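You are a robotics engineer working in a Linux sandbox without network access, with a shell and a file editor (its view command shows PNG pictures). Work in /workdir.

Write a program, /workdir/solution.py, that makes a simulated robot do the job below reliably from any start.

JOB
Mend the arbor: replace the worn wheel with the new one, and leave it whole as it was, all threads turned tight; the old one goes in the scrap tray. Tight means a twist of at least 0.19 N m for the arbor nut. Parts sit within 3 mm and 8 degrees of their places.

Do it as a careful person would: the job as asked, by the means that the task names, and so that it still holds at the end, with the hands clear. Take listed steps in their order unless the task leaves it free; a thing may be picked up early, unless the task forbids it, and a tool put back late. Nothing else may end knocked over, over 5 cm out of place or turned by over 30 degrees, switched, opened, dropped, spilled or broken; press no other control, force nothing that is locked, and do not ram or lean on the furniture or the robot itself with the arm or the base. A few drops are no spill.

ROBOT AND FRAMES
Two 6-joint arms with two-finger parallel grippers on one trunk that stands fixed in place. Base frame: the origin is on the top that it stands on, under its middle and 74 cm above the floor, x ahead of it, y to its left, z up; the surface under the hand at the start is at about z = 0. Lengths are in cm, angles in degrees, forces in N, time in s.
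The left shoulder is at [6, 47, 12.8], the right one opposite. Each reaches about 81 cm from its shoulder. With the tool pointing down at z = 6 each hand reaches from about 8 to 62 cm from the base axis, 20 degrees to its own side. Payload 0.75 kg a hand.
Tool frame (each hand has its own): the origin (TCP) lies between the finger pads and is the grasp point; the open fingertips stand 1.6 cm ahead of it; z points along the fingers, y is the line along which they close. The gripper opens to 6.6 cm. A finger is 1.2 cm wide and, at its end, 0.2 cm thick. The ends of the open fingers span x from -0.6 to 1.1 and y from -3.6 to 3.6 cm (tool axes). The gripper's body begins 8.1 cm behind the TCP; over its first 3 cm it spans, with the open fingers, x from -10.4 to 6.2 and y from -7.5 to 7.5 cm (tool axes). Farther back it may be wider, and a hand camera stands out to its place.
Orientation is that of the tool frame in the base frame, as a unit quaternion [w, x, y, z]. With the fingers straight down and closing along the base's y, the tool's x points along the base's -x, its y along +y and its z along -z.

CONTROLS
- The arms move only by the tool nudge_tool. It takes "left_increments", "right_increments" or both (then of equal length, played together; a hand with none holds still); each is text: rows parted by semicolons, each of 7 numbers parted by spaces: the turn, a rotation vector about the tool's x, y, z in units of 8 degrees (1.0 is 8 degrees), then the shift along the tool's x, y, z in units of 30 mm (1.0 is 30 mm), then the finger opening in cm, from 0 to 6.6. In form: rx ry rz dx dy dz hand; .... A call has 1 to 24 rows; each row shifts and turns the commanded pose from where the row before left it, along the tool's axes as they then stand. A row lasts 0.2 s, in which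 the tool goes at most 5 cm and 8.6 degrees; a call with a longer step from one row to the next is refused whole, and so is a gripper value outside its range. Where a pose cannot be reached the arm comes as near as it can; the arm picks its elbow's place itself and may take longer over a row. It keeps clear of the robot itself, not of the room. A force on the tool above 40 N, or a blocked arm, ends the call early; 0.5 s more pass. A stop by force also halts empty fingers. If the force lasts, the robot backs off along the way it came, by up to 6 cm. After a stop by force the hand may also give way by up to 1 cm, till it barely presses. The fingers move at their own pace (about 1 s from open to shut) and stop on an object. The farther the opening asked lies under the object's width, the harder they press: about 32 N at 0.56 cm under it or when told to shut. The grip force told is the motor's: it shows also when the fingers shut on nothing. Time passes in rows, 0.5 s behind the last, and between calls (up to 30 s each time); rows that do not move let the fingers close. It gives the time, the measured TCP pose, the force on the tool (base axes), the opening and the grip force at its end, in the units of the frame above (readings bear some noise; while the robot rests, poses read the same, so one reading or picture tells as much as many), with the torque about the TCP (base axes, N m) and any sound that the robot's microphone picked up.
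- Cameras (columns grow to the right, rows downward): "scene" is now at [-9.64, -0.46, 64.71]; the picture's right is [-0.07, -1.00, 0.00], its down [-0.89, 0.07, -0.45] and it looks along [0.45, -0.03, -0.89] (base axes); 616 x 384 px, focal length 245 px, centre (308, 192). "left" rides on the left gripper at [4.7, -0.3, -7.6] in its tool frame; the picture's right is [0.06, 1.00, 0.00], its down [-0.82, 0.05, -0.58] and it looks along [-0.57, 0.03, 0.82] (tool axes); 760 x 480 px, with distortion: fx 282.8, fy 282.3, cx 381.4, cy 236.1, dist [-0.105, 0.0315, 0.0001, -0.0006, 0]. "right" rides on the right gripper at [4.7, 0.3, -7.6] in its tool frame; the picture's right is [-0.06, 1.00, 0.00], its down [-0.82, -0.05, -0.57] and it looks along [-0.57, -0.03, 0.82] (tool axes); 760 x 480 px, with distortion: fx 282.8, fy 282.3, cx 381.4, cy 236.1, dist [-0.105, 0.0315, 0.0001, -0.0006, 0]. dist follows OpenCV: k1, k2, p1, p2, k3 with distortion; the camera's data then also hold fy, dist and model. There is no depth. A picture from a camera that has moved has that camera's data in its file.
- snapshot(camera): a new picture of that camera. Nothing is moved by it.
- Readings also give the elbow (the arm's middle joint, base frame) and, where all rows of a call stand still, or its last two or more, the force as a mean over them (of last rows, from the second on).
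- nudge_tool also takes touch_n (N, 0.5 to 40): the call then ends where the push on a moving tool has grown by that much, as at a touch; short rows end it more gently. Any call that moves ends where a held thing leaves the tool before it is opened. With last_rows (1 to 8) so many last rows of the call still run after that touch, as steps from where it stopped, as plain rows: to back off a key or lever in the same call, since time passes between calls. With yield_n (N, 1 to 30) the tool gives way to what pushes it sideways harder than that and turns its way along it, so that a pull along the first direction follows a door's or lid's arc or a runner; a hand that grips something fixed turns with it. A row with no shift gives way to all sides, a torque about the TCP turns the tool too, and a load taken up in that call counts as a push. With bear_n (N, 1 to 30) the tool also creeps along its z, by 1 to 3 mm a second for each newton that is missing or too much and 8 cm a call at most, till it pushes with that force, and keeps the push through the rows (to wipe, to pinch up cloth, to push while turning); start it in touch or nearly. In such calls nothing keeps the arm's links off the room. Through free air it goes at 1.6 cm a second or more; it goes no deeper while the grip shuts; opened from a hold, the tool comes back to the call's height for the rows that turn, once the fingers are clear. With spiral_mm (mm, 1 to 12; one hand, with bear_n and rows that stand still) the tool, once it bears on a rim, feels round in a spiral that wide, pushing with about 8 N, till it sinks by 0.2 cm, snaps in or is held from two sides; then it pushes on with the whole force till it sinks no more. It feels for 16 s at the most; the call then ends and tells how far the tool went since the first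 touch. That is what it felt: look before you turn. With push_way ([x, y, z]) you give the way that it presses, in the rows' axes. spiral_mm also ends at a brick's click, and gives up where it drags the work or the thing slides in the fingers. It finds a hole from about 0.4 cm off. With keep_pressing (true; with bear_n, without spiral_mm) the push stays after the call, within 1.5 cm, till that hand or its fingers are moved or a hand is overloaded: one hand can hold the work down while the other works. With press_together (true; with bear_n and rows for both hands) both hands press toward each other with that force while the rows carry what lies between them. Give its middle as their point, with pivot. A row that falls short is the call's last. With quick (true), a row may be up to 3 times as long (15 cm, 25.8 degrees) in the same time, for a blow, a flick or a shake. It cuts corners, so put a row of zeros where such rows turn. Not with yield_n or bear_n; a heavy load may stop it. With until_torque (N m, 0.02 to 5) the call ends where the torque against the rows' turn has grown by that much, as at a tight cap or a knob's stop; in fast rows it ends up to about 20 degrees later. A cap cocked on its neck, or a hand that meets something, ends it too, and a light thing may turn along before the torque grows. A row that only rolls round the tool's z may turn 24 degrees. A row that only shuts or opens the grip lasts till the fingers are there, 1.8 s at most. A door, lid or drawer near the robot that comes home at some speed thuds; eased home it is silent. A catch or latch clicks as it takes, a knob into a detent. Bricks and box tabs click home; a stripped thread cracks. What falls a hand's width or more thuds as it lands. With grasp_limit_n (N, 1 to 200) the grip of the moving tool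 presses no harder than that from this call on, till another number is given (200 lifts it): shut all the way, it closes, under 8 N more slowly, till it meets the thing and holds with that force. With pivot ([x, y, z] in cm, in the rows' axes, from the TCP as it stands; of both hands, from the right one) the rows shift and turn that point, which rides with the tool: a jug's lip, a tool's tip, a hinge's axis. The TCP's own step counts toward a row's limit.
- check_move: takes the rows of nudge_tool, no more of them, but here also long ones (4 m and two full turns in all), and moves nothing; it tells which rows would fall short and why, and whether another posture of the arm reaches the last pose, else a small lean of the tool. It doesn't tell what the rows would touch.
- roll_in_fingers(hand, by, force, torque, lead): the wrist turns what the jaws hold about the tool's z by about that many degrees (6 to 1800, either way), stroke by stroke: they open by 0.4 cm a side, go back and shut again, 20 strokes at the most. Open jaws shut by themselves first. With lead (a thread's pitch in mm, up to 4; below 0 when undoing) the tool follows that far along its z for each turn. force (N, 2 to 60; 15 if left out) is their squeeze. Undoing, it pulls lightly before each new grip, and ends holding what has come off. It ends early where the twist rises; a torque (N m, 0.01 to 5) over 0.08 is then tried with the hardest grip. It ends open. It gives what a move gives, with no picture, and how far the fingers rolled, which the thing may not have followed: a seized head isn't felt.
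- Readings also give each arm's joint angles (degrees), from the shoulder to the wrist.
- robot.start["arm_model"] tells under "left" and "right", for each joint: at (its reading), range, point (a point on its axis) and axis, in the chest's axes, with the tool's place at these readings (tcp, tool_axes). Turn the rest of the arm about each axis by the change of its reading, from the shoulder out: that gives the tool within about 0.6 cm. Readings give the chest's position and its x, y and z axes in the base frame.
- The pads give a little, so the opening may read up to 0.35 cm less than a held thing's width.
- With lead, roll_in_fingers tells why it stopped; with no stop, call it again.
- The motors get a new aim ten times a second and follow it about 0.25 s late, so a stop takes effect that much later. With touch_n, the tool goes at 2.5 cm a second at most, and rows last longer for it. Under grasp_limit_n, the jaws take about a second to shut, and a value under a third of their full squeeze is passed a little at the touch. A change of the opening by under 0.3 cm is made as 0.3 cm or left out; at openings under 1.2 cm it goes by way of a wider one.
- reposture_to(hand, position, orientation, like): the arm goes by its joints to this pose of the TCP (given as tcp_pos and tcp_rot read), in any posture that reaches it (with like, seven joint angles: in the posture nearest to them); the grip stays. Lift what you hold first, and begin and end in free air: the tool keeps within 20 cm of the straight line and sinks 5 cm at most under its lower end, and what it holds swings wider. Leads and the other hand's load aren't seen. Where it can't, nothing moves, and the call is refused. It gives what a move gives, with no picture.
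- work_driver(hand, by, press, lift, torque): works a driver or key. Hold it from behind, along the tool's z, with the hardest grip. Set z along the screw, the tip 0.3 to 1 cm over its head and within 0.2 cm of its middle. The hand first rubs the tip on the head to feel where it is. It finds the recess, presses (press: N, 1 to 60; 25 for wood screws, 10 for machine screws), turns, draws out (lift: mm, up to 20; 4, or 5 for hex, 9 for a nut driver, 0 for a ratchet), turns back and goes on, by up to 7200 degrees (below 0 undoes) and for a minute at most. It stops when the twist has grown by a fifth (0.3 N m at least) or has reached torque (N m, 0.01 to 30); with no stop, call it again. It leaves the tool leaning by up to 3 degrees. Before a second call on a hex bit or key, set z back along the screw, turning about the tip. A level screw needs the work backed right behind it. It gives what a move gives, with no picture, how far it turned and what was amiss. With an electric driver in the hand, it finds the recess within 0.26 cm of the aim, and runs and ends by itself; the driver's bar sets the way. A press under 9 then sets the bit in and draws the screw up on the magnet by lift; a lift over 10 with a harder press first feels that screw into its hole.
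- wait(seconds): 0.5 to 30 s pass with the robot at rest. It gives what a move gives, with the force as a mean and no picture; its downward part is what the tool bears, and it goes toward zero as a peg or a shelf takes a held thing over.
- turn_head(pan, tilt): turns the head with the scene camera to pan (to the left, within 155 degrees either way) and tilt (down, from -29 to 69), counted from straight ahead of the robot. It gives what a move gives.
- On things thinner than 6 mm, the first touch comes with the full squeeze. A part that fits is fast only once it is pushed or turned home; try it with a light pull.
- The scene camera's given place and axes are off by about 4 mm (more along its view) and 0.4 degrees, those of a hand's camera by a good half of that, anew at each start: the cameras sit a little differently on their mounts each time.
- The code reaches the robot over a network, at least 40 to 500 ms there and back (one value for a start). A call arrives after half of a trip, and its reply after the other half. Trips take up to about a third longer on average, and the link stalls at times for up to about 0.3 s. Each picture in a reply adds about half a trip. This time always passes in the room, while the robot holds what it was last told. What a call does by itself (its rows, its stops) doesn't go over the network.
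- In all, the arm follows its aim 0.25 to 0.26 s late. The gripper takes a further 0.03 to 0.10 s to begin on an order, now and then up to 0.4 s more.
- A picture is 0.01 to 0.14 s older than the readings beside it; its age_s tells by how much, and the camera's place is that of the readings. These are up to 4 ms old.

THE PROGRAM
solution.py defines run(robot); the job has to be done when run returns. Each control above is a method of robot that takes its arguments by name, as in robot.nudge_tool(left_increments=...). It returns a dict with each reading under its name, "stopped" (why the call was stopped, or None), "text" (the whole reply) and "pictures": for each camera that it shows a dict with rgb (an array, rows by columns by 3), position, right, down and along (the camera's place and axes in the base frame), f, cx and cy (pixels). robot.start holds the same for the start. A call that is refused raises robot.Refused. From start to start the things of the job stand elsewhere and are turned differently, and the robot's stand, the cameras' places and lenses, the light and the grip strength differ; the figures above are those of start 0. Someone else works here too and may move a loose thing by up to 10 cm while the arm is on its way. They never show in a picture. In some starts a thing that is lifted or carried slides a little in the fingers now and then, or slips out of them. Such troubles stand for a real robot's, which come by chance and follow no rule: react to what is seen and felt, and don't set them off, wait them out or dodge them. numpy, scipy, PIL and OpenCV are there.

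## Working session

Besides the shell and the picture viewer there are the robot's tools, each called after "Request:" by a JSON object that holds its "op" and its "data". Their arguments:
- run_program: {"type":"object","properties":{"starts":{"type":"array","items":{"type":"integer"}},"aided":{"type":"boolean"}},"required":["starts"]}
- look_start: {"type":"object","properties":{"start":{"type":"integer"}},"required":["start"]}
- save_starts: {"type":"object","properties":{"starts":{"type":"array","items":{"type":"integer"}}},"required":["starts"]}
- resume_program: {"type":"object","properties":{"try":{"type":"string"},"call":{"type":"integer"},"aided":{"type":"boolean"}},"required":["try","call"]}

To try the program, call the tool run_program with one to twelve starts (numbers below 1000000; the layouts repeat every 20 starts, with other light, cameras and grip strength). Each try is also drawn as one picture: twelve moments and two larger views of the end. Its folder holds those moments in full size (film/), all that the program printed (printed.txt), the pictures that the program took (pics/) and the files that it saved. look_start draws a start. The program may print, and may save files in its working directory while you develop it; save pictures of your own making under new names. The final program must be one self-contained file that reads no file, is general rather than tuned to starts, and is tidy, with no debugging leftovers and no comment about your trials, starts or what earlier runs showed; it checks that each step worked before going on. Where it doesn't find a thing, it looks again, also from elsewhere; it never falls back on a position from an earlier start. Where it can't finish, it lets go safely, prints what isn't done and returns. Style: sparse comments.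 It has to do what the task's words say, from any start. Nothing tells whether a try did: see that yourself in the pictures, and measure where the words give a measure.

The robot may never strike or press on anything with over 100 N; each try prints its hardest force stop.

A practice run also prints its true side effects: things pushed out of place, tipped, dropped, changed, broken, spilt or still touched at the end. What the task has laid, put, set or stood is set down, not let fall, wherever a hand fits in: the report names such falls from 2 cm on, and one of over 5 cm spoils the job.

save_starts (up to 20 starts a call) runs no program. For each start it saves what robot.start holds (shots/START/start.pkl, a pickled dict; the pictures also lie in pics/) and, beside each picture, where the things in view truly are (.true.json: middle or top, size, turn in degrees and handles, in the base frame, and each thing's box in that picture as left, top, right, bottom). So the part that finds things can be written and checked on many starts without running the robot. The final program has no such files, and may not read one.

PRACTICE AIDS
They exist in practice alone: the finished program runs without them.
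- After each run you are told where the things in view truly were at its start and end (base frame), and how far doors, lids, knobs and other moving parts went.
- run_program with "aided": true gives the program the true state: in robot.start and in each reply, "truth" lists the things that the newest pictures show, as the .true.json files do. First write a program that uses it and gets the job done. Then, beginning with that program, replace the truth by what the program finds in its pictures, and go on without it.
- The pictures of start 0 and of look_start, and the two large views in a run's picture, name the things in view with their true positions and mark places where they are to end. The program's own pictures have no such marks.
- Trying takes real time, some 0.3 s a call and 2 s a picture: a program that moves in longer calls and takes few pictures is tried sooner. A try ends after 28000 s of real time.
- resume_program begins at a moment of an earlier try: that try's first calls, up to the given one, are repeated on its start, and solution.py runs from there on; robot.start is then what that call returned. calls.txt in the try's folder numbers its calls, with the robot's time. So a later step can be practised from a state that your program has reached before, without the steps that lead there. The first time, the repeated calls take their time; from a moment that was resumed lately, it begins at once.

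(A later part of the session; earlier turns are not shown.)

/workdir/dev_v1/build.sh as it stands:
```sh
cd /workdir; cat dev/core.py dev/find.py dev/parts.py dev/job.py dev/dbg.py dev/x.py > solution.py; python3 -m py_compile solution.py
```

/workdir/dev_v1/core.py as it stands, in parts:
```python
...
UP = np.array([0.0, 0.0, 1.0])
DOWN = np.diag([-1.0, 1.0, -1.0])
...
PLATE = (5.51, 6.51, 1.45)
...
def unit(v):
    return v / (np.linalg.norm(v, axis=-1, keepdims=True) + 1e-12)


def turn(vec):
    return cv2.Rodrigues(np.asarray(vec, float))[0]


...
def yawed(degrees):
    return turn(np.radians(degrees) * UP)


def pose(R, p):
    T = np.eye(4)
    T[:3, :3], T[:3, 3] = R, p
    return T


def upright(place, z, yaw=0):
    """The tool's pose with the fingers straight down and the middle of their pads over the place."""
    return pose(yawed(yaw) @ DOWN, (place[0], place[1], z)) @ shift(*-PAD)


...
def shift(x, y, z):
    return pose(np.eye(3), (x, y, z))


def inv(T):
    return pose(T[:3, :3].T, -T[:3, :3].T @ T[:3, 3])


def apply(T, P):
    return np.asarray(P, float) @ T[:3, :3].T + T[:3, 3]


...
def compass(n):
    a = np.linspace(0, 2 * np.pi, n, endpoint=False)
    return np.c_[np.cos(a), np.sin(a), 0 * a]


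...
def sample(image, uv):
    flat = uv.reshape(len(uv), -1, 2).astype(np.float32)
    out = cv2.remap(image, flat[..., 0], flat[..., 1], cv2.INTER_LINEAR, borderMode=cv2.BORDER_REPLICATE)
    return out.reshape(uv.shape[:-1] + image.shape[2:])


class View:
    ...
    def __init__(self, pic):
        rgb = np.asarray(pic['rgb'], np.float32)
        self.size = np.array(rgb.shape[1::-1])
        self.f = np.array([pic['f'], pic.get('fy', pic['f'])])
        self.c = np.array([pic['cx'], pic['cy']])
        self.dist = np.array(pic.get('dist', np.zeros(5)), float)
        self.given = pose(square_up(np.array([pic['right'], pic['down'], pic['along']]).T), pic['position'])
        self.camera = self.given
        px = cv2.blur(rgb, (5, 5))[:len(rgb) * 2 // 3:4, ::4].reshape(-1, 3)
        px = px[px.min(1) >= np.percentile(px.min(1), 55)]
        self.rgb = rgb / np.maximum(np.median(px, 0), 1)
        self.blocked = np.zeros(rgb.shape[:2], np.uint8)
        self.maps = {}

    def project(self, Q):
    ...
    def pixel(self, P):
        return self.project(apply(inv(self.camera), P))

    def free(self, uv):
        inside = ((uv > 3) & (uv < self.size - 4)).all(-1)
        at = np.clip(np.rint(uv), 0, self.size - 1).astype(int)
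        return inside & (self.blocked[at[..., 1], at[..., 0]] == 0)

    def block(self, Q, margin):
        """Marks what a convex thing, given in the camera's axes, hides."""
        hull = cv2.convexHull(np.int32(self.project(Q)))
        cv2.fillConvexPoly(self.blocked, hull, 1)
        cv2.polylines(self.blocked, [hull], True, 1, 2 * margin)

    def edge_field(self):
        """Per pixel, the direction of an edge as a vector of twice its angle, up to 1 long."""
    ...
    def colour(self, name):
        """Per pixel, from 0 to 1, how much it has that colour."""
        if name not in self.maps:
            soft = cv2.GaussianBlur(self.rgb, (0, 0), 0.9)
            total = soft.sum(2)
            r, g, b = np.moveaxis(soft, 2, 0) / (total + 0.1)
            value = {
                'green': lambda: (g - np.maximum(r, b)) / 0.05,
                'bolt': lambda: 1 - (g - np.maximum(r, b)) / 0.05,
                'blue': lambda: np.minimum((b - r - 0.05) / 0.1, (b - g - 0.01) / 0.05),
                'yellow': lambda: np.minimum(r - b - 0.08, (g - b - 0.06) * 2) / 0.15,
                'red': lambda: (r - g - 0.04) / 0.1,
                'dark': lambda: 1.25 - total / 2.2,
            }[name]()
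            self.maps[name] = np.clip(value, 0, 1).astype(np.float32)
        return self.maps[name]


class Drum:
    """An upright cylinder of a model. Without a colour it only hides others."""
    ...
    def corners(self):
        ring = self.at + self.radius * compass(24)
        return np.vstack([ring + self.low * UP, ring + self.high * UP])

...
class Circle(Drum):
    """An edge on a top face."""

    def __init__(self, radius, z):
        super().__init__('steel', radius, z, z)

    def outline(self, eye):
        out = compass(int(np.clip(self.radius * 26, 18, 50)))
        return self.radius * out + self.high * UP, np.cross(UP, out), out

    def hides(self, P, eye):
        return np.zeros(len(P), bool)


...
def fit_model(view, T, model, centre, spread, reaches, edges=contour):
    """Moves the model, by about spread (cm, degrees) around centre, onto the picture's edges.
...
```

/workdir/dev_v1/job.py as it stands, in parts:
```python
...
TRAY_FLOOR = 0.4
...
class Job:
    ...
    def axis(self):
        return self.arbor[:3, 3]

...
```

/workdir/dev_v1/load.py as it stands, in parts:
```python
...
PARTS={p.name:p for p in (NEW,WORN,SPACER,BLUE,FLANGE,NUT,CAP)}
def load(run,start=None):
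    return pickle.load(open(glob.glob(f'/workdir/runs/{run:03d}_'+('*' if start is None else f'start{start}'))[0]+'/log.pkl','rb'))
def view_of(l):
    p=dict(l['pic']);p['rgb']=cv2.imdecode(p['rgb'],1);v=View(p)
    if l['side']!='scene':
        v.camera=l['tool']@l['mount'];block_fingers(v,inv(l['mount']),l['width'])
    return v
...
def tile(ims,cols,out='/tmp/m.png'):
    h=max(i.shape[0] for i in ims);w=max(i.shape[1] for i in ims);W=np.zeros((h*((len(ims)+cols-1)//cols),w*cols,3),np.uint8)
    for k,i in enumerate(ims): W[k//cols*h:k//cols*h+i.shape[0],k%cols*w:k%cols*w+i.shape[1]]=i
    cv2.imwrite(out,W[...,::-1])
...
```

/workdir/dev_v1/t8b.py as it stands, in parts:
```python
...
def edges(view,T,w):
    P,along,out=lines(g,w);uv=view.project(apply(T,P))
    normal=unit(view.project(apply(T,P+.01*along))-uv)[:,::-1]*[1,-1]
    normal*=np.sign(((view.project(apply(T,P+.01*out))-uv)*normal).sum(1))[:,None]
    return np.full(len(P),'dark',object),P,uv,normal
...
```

View /tmp/m.png

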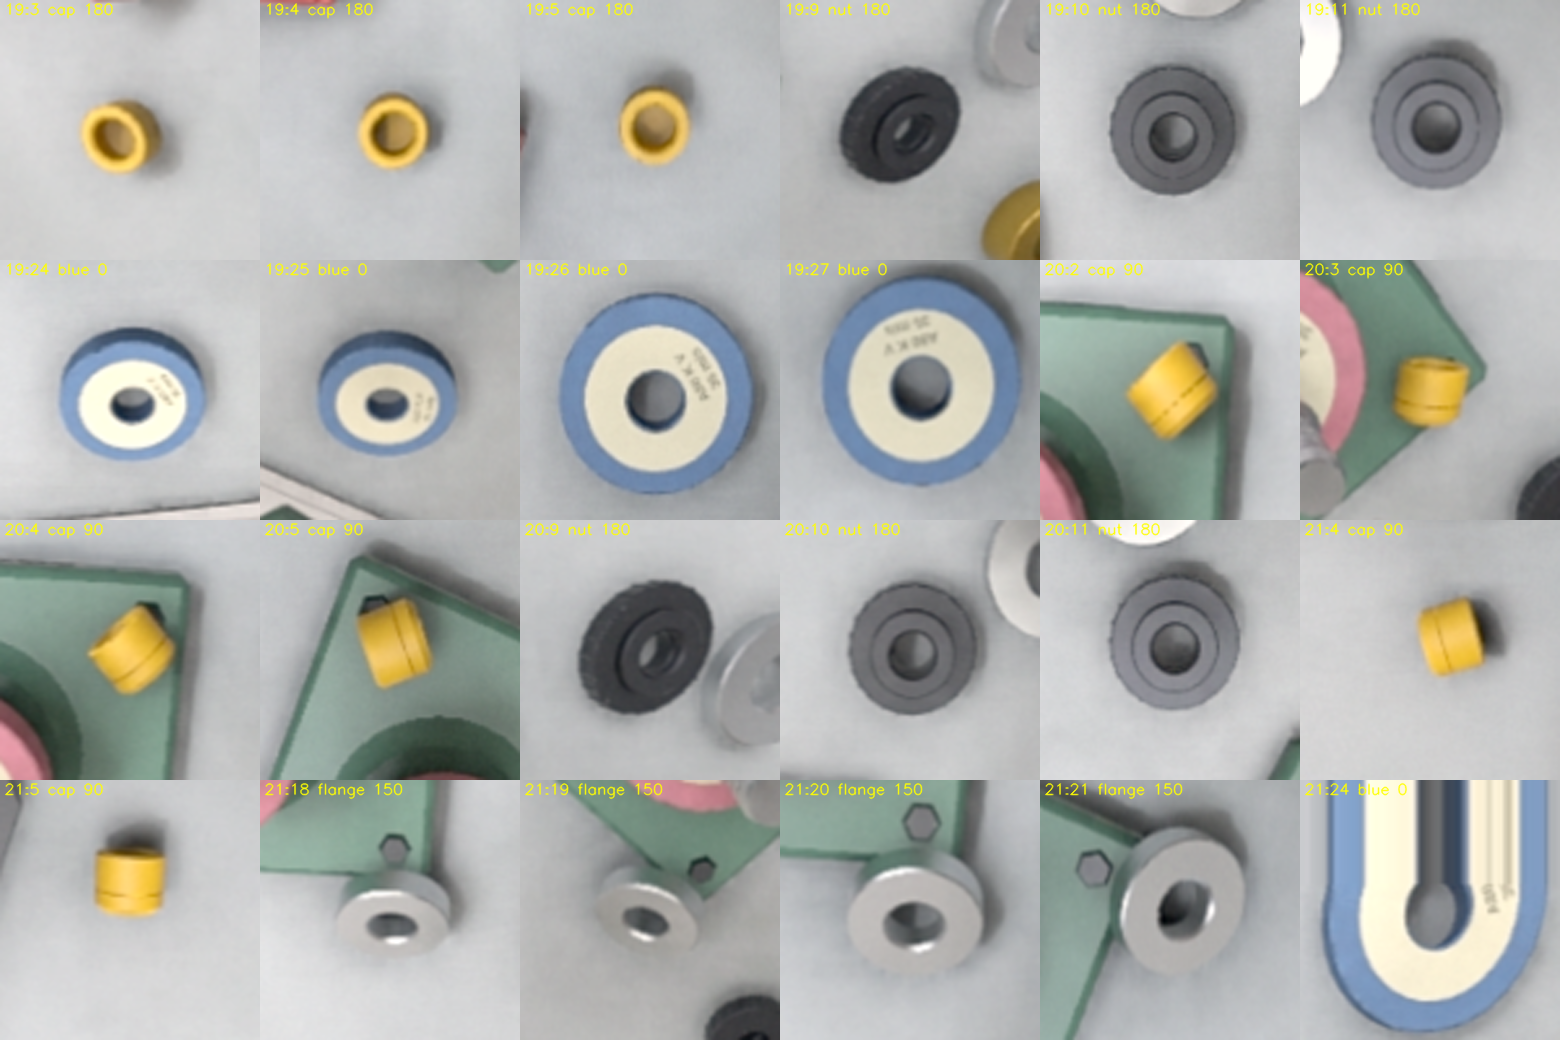

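```bash
cd /workdir
python3 - <<'EOF'
def sub(path,a,b):
    s=open(path).read();assert s.count(a)==1,(path,a,s.count(a));open(path,'w').write(s.replace(a,b))
c='dev/core.py'
sub(c,'''    """An edge on a top face."""

    def __init__(self, radius, z):
        super().__init__('steel', radius, z, z)

    def outline(self, eye):
        out = compass(int(np.clip(self.radius * 26, 18, 50)))
''','''    """An edge on a face that looks up (1) or down (-1)."""

    def __init__(self, radius, z, face=1):
        super().__init__('steel', radius, z, z)
        self.face = face

    def outline(self, eye):
        out = compass(int(np.clip(self.radius * 26, 18, 50)) * (self.face * unit(eye - self.high * UP)[2] > 0.25))
''')
sub(c,'''                'dark': lambda: 1.25 - total / 2.2,
''','''                'pink': lambda: np.minimum(r - g - 0.07, (b - g + 0.005) * 3) / 0.05,
                'maroon': lambda: np.minimum(np.minimum(r - g - 0.015, 0.13 - r + g), (b - g + 0.01) * 1.5) / 0.02,
                'grey': lambda: (0.09 - np.ptp([r, g, b], axis=0)) / 0.04,
                'black': lambda: np.minimum(self.colour('grey'), (2.6 - total) / 0.6),
                'dark': lambda: 1.25 - total / 2.2,
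''')
sub(c,'''def upright(place''','''def leaning(yaw, lean):
    """The rotation that leans the vertical by so many degrees toward that yaw."""
    return yawed(yaw) @ turn([0, np.radians(lean), 0])


def bearing(v):
    return np.degrees(np.arctan2(v[1], v[0]))


def tilt_of(axis):
    return np.degrees(np.arccos(np.clip(axis[2], -1, 1)))


def upright(place''')
EOF
cat > dev/parts.py <<'EOF'


# ---------------------------------------------------------------- the parts

class Part:
    """A round part. Its frame stands on its underside, which lies at the height seat on the arbor.

    Top and under are the radii of the edges on its faces; rim is the stretch of height where it is widest."""

    def __init__(self, name, colour, radius, height, seat, top, under=None, rim=None):
        self.name, self.colour, self.radius, self.height, self.seat = name, colour, radius, height, seat
        self.one_way = under is not None
        self.circles = [(r, height, 1) for r in top] + [(r, 0, -1) for r in under or top]
        self.rim = rim or (0, height)
        self.middle = np.mean(self.rim) * UP
        self.corners = np.vstack([Drum(None, radius, *self.rim).corners(), Drum(None, 0.65 * radius, 0, height).corners()])

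    def model(self, z=0):
        return [Drum('steel', self.radius, z + self.rim[0], z + self.rim[1])] + [Circle(r, z + h, f) for r, h, f in self.circles]

    def attitudes(self):
        """The ways in which it can lie: flat, leaning on something, or on its rim."""
        ways = [np.eye(3)] + [leaning(yaw, tilt) for tilt in (20, 40) for yaw in range(0, 360, 30)]
        return self.both_ways(ways + [leaning(yaw, 90) for yaw in range(0, 180, 15)])

    def both_ways(self, ways):
        return ways + [R @ DOWN for R in ways if self.one_way]

    def foot(self, R):
        """From its middle to where it rests when so turned."""
        P = (self.corners - self.middle) @ R.T
        return P[P[:, 2] < P[:, 2].min() + 0.02].mean(0)


NEW = Part('new wheel', 'pink', 2.9, 1.6, 4.4, (0.88, 2.14))
WORN = Part('worn wheel', 'maroon', 2.9, 1.6, 4.4, (0.88, 2.14))
SPACER = Part('spacer', 'yellow', 1.8, 1.8, 6.0, (0.88,))
BLUE = Part('blue wheel', 'blue', 2.9, 1.3, 7.8, (0.88, 2.14))
FLANGE = Part('flange', 'grey', 2.0, 1.0, 9.1, (0.88,))
NUT = Part('nut', 'black', 1.89, 1.5, 10.15, (0.68,), (0.7, 1.22), (0.55, 1.5))
CAP = Part('cap', 'yellow', 1.0, 1.6, 11.9, (), (0.63,), (0, 1.4))


def outline_scores(view, T, part, places):
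    """How well the picture's edges follow the part's outline at each place. T leads from their frame to the camera.

    Gives the mean along the outline, and a sum that favours the pose which explains more edges."""
    eye = inv(T)[:3, 3] - places - part.middle
    out = compass(20)
    arc = np.cross(UP, out) * 2 * np.pi / len(out)
    low, high = part.rim
    near = (eye @ out.T > part.radius) == (eye[:, 2:] > 0)
    side = part.radius * unit(np.cross(eye, UP))[:, None] * np.repeat([-1, 1], 3)[:, None]
    curves = [(part.radius * out + np.where(near, low, high)[..., None] * UP, part.radius * arc, 1),
              (side + np.tile(np.linspace(low, high, 7)[1::2], 2)[:, None] * UP, (high - low) / 3 * UP, 1)]
    curves += [(r * out + z * UP, r * arc, face * unit(eye)[:, 2:] > 0.25) for r, z, face in part.circles]
    found, seen, whole = 0, 0, []
    for P, step, shown in curves:
        if np.any(shown):
            Q = apply(T, places[:, None] + P).astype(np.float32)
            uv = view.project(Q)
            d = view.project(Q + 0.1 * step @ T[:3, :3].T) - uv
            du, dv = np.moveaxis(unit(d), 2, 0)
            field, length = sample(view.edge_field(), uv), np.linalg.norm(d, axis=2) * shown
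            whole.append(length.sum(1))
            length = length * view.free(uv)
            found = found + (length * (field[..., 0] * (dv * dv - du * du) - field[..., 1] * 2 * du * dv)).sum(1)
            seen = seen + length.sum(1)
    return found / np.maximum(seen, 0.7 * sum(whole)), (found - 0.3 * seen) / sum(whole[:2])


def colour_share(view, T, part):
    """How much of the part has its colour at the pose T (part to camera). Glare doesn't count."""
    mask = np.zeros_like(view.blocked)
    cv2.fillConvexPoly(mask, cv2.convexHull(np.int32(view.project(apply(T, part.corners)))), 1)
    mask = (mask > view.blocked) & (~view.glare | (part is FLANGE))
    return view.colour(part.colour)[mask].sum() / (mask.sum() + 20)


def fitted(view, part, guesses, spread, most):
    """The likeliest of the guesses, fitted to the picture. A guess is a frame with places for the part in it.

    Gives each pose with its scores."""
    rough = []
    for frame, places in guesses:
        if len(places):
            T = inv(view.camera) @ frame
            gains = np.concatenate([outline_scores(view, T, part, p)[1] for p in np.array_split(places, len(places) // 8000 + 1)])
            for _ in range(3):
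                best = gains.argmax()
                rough.append((gains[best], T @ shift(*places[best])))
                gains[np.linalg.norm(places - places[best], axis=1) < part.radius] = -1
    tried = []
    for gain, T in sorted(rough, key=lambda r: -r[0]):
        middle = apply(T, part.middle)
        if gain > 0 and len(tried) < most and sum(np.linalg.norm(middle - m) < part.radius for m in tried) < 6:
            tried.append(middle)
            fit = fit_model(view, T, part.model(), part.middle, spread(view.camera @ T), (5, 4, 3, 2, 2))[0]
            (mean,), (gain,) = outline_scores(view, fit, part, np.zeros((1, 3)))
            yield view.camera @ fit, mean, gain


def likely_rays(view, part):
    """Directions, two pixels apart, in which there are edges and some of the part's colour."""
    busy = cv2.blur(np.linalg.norm(view.edge_field(), axis=2) * (view.blocked == 0), (41, 41)) > 0.04
    tinted = cv2.dilate(np.uint8(cv2.blur(view.colour(part.colour), (3, 3)) > 0.5), np.ones((17, 17)), iterations=round(1.2 * part.radius))
    uv = 2.0 * np.argwhere((busy & (tinted > view.blocked))[::2, ::2])[:, ::-1]
    K = np.array([[view.f[0], 0, view.c[0]], [0, view.f[1], view.c[1]], [0, 0, 1]])
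    flat = cv2.undistortPoints(np.vstack([uv, view.c])[:, None], K, view.dist)[:-1, 0]
    rays = unit(np.c_[flat, np.ones(len(flat))]) @ view.camera[:3, :3].T
    return rays[rays[:, 2] < -0.45]


def lying_poses(view, part, attitudes, floor, allowed, most):
    """Poses in which the part seems to lie, each with its mark.

    Floor gives the level under points; allowed tells where the part's middle may be."""
    eye, rays, guesses = view.camera[:3, 3], likely_rays(view, part), []
    for level in (0, TRAY_FLOOR, PLATE[2]):
        for R in attitudes:
            foot = part.foot(R)
            P = eye + rays * (level - foot[2] - eye[2]) / rays[:, 2:]
            P = P[allowed(P)]
            guesses.append((pose(R, (0, 0, 0)), P[floor(P + foot) == level] @ R - part.middle))

    def spread(T):
        return [0.3, 0.3, 0.3] + [0.5 if abs(T[2, 2]) > 0.99 else 8] * 2 + [0.01]

    for T, mean, gain in fitted(view, part, guesses, spread, most):
        foot = apply(T, part.middle) + part.foot(T[:3, :3])
        afloat = abs(foot[2] - floor(foot[None])[0])
        if mean > 0.45 and afloat < 0.9:
            yield gain - 0.25 * afloat + 0.08 * (abs(T[2, 2]) > 0.99), T, mean, afloat
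EOF
python3 - <<'EOF'
def sub(path,a,b):
    s=open(path).read();assert s.count(a)==1,(path,a,s.count(a));open(path,'w').write(s.replace(a,b))
sub('/workdir/dev/core.py',"        self.blocked = np.zeros(rgb.shape[:2], np.uint8)\n","        self.glare = (rgb.max(2) > 245) & (self.rgb.min(2) > 0.85)\n        self.blocked = np.zeros(rgb.shape[:2], np.uint8)\n")
EOF
cat > dev/ds.py <<'EOF'
exec(open('/workdir/dev/load.py').read())
import time
NAMES={'arbor nut':NUT,'arbor flange':FLANGE,'thread cap':CAP,'wheel spacer':SPACER,'blue wheel':BLUE,'new wheel':NEW,'worn wheel':WORN}
def cases(runs):
    for run,s in runs:
        L=load(run,s)
        for k,l in enumerate(L):
            if l['side']=='scene' or l.get('A') is None or 'part' not in l or l['tag'].startswith('survey'): continue
            A=l['A'];off=A[:3,3]-np.array([round(A[0,3]/5-.4)*5+2,round(A[1,3]/5)*5,0])
            things=[(NAMES[t['name']],np.array(t['centre'])+off,t['tilt']) for t in l.get('truth') or [] if t['name'] in NAMES and 'centre' in t and t['centre'][2]<3.5]
            yield (run,s,k),l,things
def prep(l):
    v=view_of(l);A=l['A']
    if l['part']:
        p=PARTS[l['part']];v.block(apply(inv(l['mount'])@l['grasp'],p.corners),4)
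    for n in l['stack']:
        p=PARTS[n];v.block(apply(inv(v.camera)@A@shift(0,0,p.seat),p.corners),2)
    v.block(apply(inv(v.camera)@A,Drum(None,.8,4.4,13).corners()),2)
    def floor(P):
        z=np.zeros(len(P))
        for T,half,level in ((A,PLATE[:2],PLATE[2]),(A@shift(0,-20,0),(6,7),.4)):
            z[(abs(apply(inv(T),P)[:,:2])<half).all(1)]=level
        return z
    return v,floor
EOF
cat > /tmp/a.py <<'EOF'
exec(open('/workdir/dev/ds.py').read())
for key,l,things in cases([(19,3),(20,3),(21,3),(18,13)]):
    for part,c,tilt in things:
        if tilt<5 or not (l['tag'].startswith('drop '+part.name) or key[0]==18): continue
        v,floor=prep(l)
        if not v.free(v.pixel(c[None]))[0] or np.linalg.norm(c-v.camera[:3,3])>40: continue
        t0=time.time()
        R=sorted(lying_poses(v,part,part.attitudes(),floor,lambda P:(np.linalg.norm(P-c,axis=1)<25)&(P[:,0]<l['A'][0,3]+16),14),key=lambda r:-r[0])
        print(key,part.name,tilt,'d%.0f %.0fs'%(np.linalg.norm(c-v.camera[:3,3]),time.time()-t0),*['[%.2f m%.2f af%.1f c%.2f e%.1f t%.0f/%.0f]'%(m,mean,af,colour_share(v,inv(v.camera)@T,part),np.linalg.norm(apply(T,part.height/2*UP)-c),tilt_of(T[:3,2]),bearing(T[:3,2])) for m,T,mean,af in R[:3]])
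EOF
timeout 570 python3 /tmp/a.py
```

```text
(19, 3, 3) cap 180 d27 1s [1.04 m0.93 af0.0 c0.84 e0.2 t178/86] [1.03 m0.92 af0.0 c0.85 e0.3 t177/56] [1.03 m0.93 af0.1 c0.87 e0.3 t180/-1]
(19, 3, 4) cap 180 d24 0s [1.06 m0.93 af0.1 c0.86 e0.1 t180/14] [0.99 m0.92 af0.0 c0.90 e0.3 t163/17] [0.98 m0.91 af0.0 c0.89 e0.3 t162/0]
(19, 3, 5) cap 180 d23 0s [1.07 m0.92 af0.0 c0.86 e0.2 t180/-64] [1.01 m0.93 af0.0 c0.89 e0.2 t165/-53] [0.99 m0.92 af0.0 c0.86 e0.1 t164/-77]
(19, 3, 9) nut 180 d30 12s [0.95 m0.76 af0.1 c0.97 e0.2 t180/97] [0.92 m0.76 af0.2 c0.97 e0.5 t178/168] [0.92 m0.76 af0.2 c0.97 e0.5 t177/100]
(19, 3, 10) nut 180 d24 16s [1.02 m0.79 af0.2 c0.99 e0.3 t174/77] [1.01 m0.78 af0.2 c0.99 e0.3 t174/73] [1.01 m0.78 af0.2 c0.99 e0.3 t174/84]
(19, 3, 11) nut 180 d24 11s [0.91 m0.75 af0.3 c0.99 e0.5 t174/24] [0.90 m0.75 af0.4 c0.99 e0.6 t175/52] [0.89 m0.71 af0.1 c0.99 e0.2 t180/-121]
(20, 3, 2) cap 90 d23 1s [0.47 m0.62 af0.0 c0.75 e0.2 t144/128] [0.46 m0.60 af0.0 c0.81 e0.2 t158/37] [0.44 m0.74 af0.0 c0.84 e0.1 t18/139]
(20, 3, 3) cap 90 d25 1s [0.68 m0.73 af0.0 c0.89 e0.3 t163/72] [0.67 m0.74 af0.0 c0.85 e0.3 t165/19] [0.66 m0.73 af0.0 c0.85 e0.3 t164/32]
(20, 3, 4) cap 90 d22 1s [0.60 m0.90 af0.0 c0.91 e0.1 t86/-137] [0.60 m0.90 af0.0 c0.94 e0.2 t94/43] [0.54 m0.67 af0.1 c0.83 e0.3 t156/103]
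(20, 3, 5) cap 90 d22 1s [0.51 m0.81 af0.0 c0.87 e0.1 t91/-137] [0.51 m0.81 af0.0 c0.94 e0.3 t89/43] [0.49 m0.63 af0.0 c0.76 e0.2 t136/-49]
(20, 3, 9) nut 180 d29 13s [0.87 m0.71 af0.0 c0.99 e0.1 t180/83] [0.85 m0.71 af0.2 c0.98 e0.3 t177/43] [0.84 m0.71 af0.2 c0.98 e0.3 t178/30]
(20, 3, 10) nut 180 d24 14s [0.98 m0.77 af0.2 c0.99 e0.3 t174/85] [0.97 m0.77 af0.2 c0.99 e0.4 t174/78] [0.96 m0.76 af0.2 c0.99 e0.4 t174/86]
(20, 3, 11) nut 180 d24 11s [0.90 m0.77 af0.5 c0.99 e0.6 t175/69] [0.89 m0.76 af0.5 c0.98 e0.6 t176/88] [0.88 m0.72 af0.2 c0.98 e0.2 t180/-167]
(21, 3, 4) cap 90 d24 1s [0.57 m0.88 af0.0 c0.74 e1.0 t40/-85] [0.56 m0.86 af0.0 c0.74 e1.1 t41/121] [0.54 m0.70 af0.1 c0.78 e0.9 t136/-151]
(21, 3, 5) cap 90 d24 1s [0.59 m0.90 af0.1 c0.74 e1.0 t40/-76] [0.59 m0.90 af0.1 c0.75 e1.0 t42/-68] [0.58 m0.89 af0.0 c0.74 e1.1 t41/114]
(21, 3, 18) flange 150 d26 8s [0.84 m0.86 af0.1 c0.40 e16.8 t0/79] [0.76 m0.85 af0.1 c0.40 e16.5 t39/-92] [0.74 m0.84 af0.1 c0.40 e16.3 t40/-120]
(21, 3, 19) flange 150 d27 6s [0.81 m0.87 af0.3 c0.95 e8.7 t0/64] [0.71 m0.84 af0.1 c0.95 e8.0 t10/23] [0.71 m0.83 af0.1 c0.95 e8.0 t11/115]
(21, 3, 20) flange 150 d23 8s [0.76 m0.79 af0.1 c0.49 e16.9 t0/-134] [0.74 m0.84 af0.4 c0.99 e8.5 t0/83] [0.72 m0.84 af0.1 c0.99 e8.2 t12/55]
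(21, 3, 21) flange 150 d23 7s [0.46 m0.68 af0.3 c0.95 e0.4 t28/-3] [0.46 m0.61 af0.1 c0.99 e8.4 t0/111] [0.46 m0.58 af0.1 c0.99 e1.1 t0/-140]
(18, 13, 20) spacer 90 d27 1s [0.67 m0.83 af0.2 c0.80 e0.3 t89/70] [0.67 m0.83 af0.1 c0.81 e0.3 t89/70] [0.41 m0.59 af0.1 c0.58 e0.7 t42/-177]
(18, 13, 21) spacer 90 d27 1s [0.46 m0.63 af0.1 c0.38 e1.2 t40/-155] [0.45 m0.77 af0.1 c0.78 e0.1 t90/71] [0.39 m0.58 af0.1 c0.41 e1.1 t19/-119]
(18, 13, 22) spacer 90 d26 1s [0.51 m0.84 af0.1 c0.80 e0.2 t90/70] [0.50 m0.83 af0.1 c0.80 e0.2 t90/71] [0.32 m0.59 af0.1 c0.62 e0.5 t48/174]
(18, 13, 26) spacer 90 d33 1s [0.59 m0.76 af0.1 c0.76 e0.3 t90/67] [0.59 m0.77 af0.2 c0.76 e0.3 t91/68] [0.57 m0.78 af0.3 c0.76 e0.3 t91/69]
(18, 13, 28) spacer 90 d27 1s [0.63 m0.83 af0.3 c0.82 e0.3 t90/69] [0.63 m0.83 af0.3 c0.82 e0.3 t90/69] [0.37 m0.51 af0.1 c0.68 e1.1 t0/30]
(18, 13, 30) spacer 90 d27 1s [0.68 m0.85 af0.2 c0.81 e0.4 t90/70] [0.67 m0.85 af0.2 c0.81 e0.3 t90/70] [0.42 m0.60 af0.1 c0.59 e0.7 t39/-177]
(18, 13, 31) spacer 90 d24 1s [0.51 m0.90 af0.3 c0.82 e0.4 t90/70] [0.50 m0.90 af0.4 c0.82 e0.5 t90/70] [0.49 m0.65 af0.0 c0.58 e0.4 t46/164]
(18, 13, 32) spacer 90 d34 0s [0.27 m0.54 af0.1 c0.43 e1.4 t46/-153] [0.26 m0.47 af0.0 c0.72 e0.8 t98/85] [0.26 m0.47 af0.1 c0.85 e0.1 t93/66]
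```

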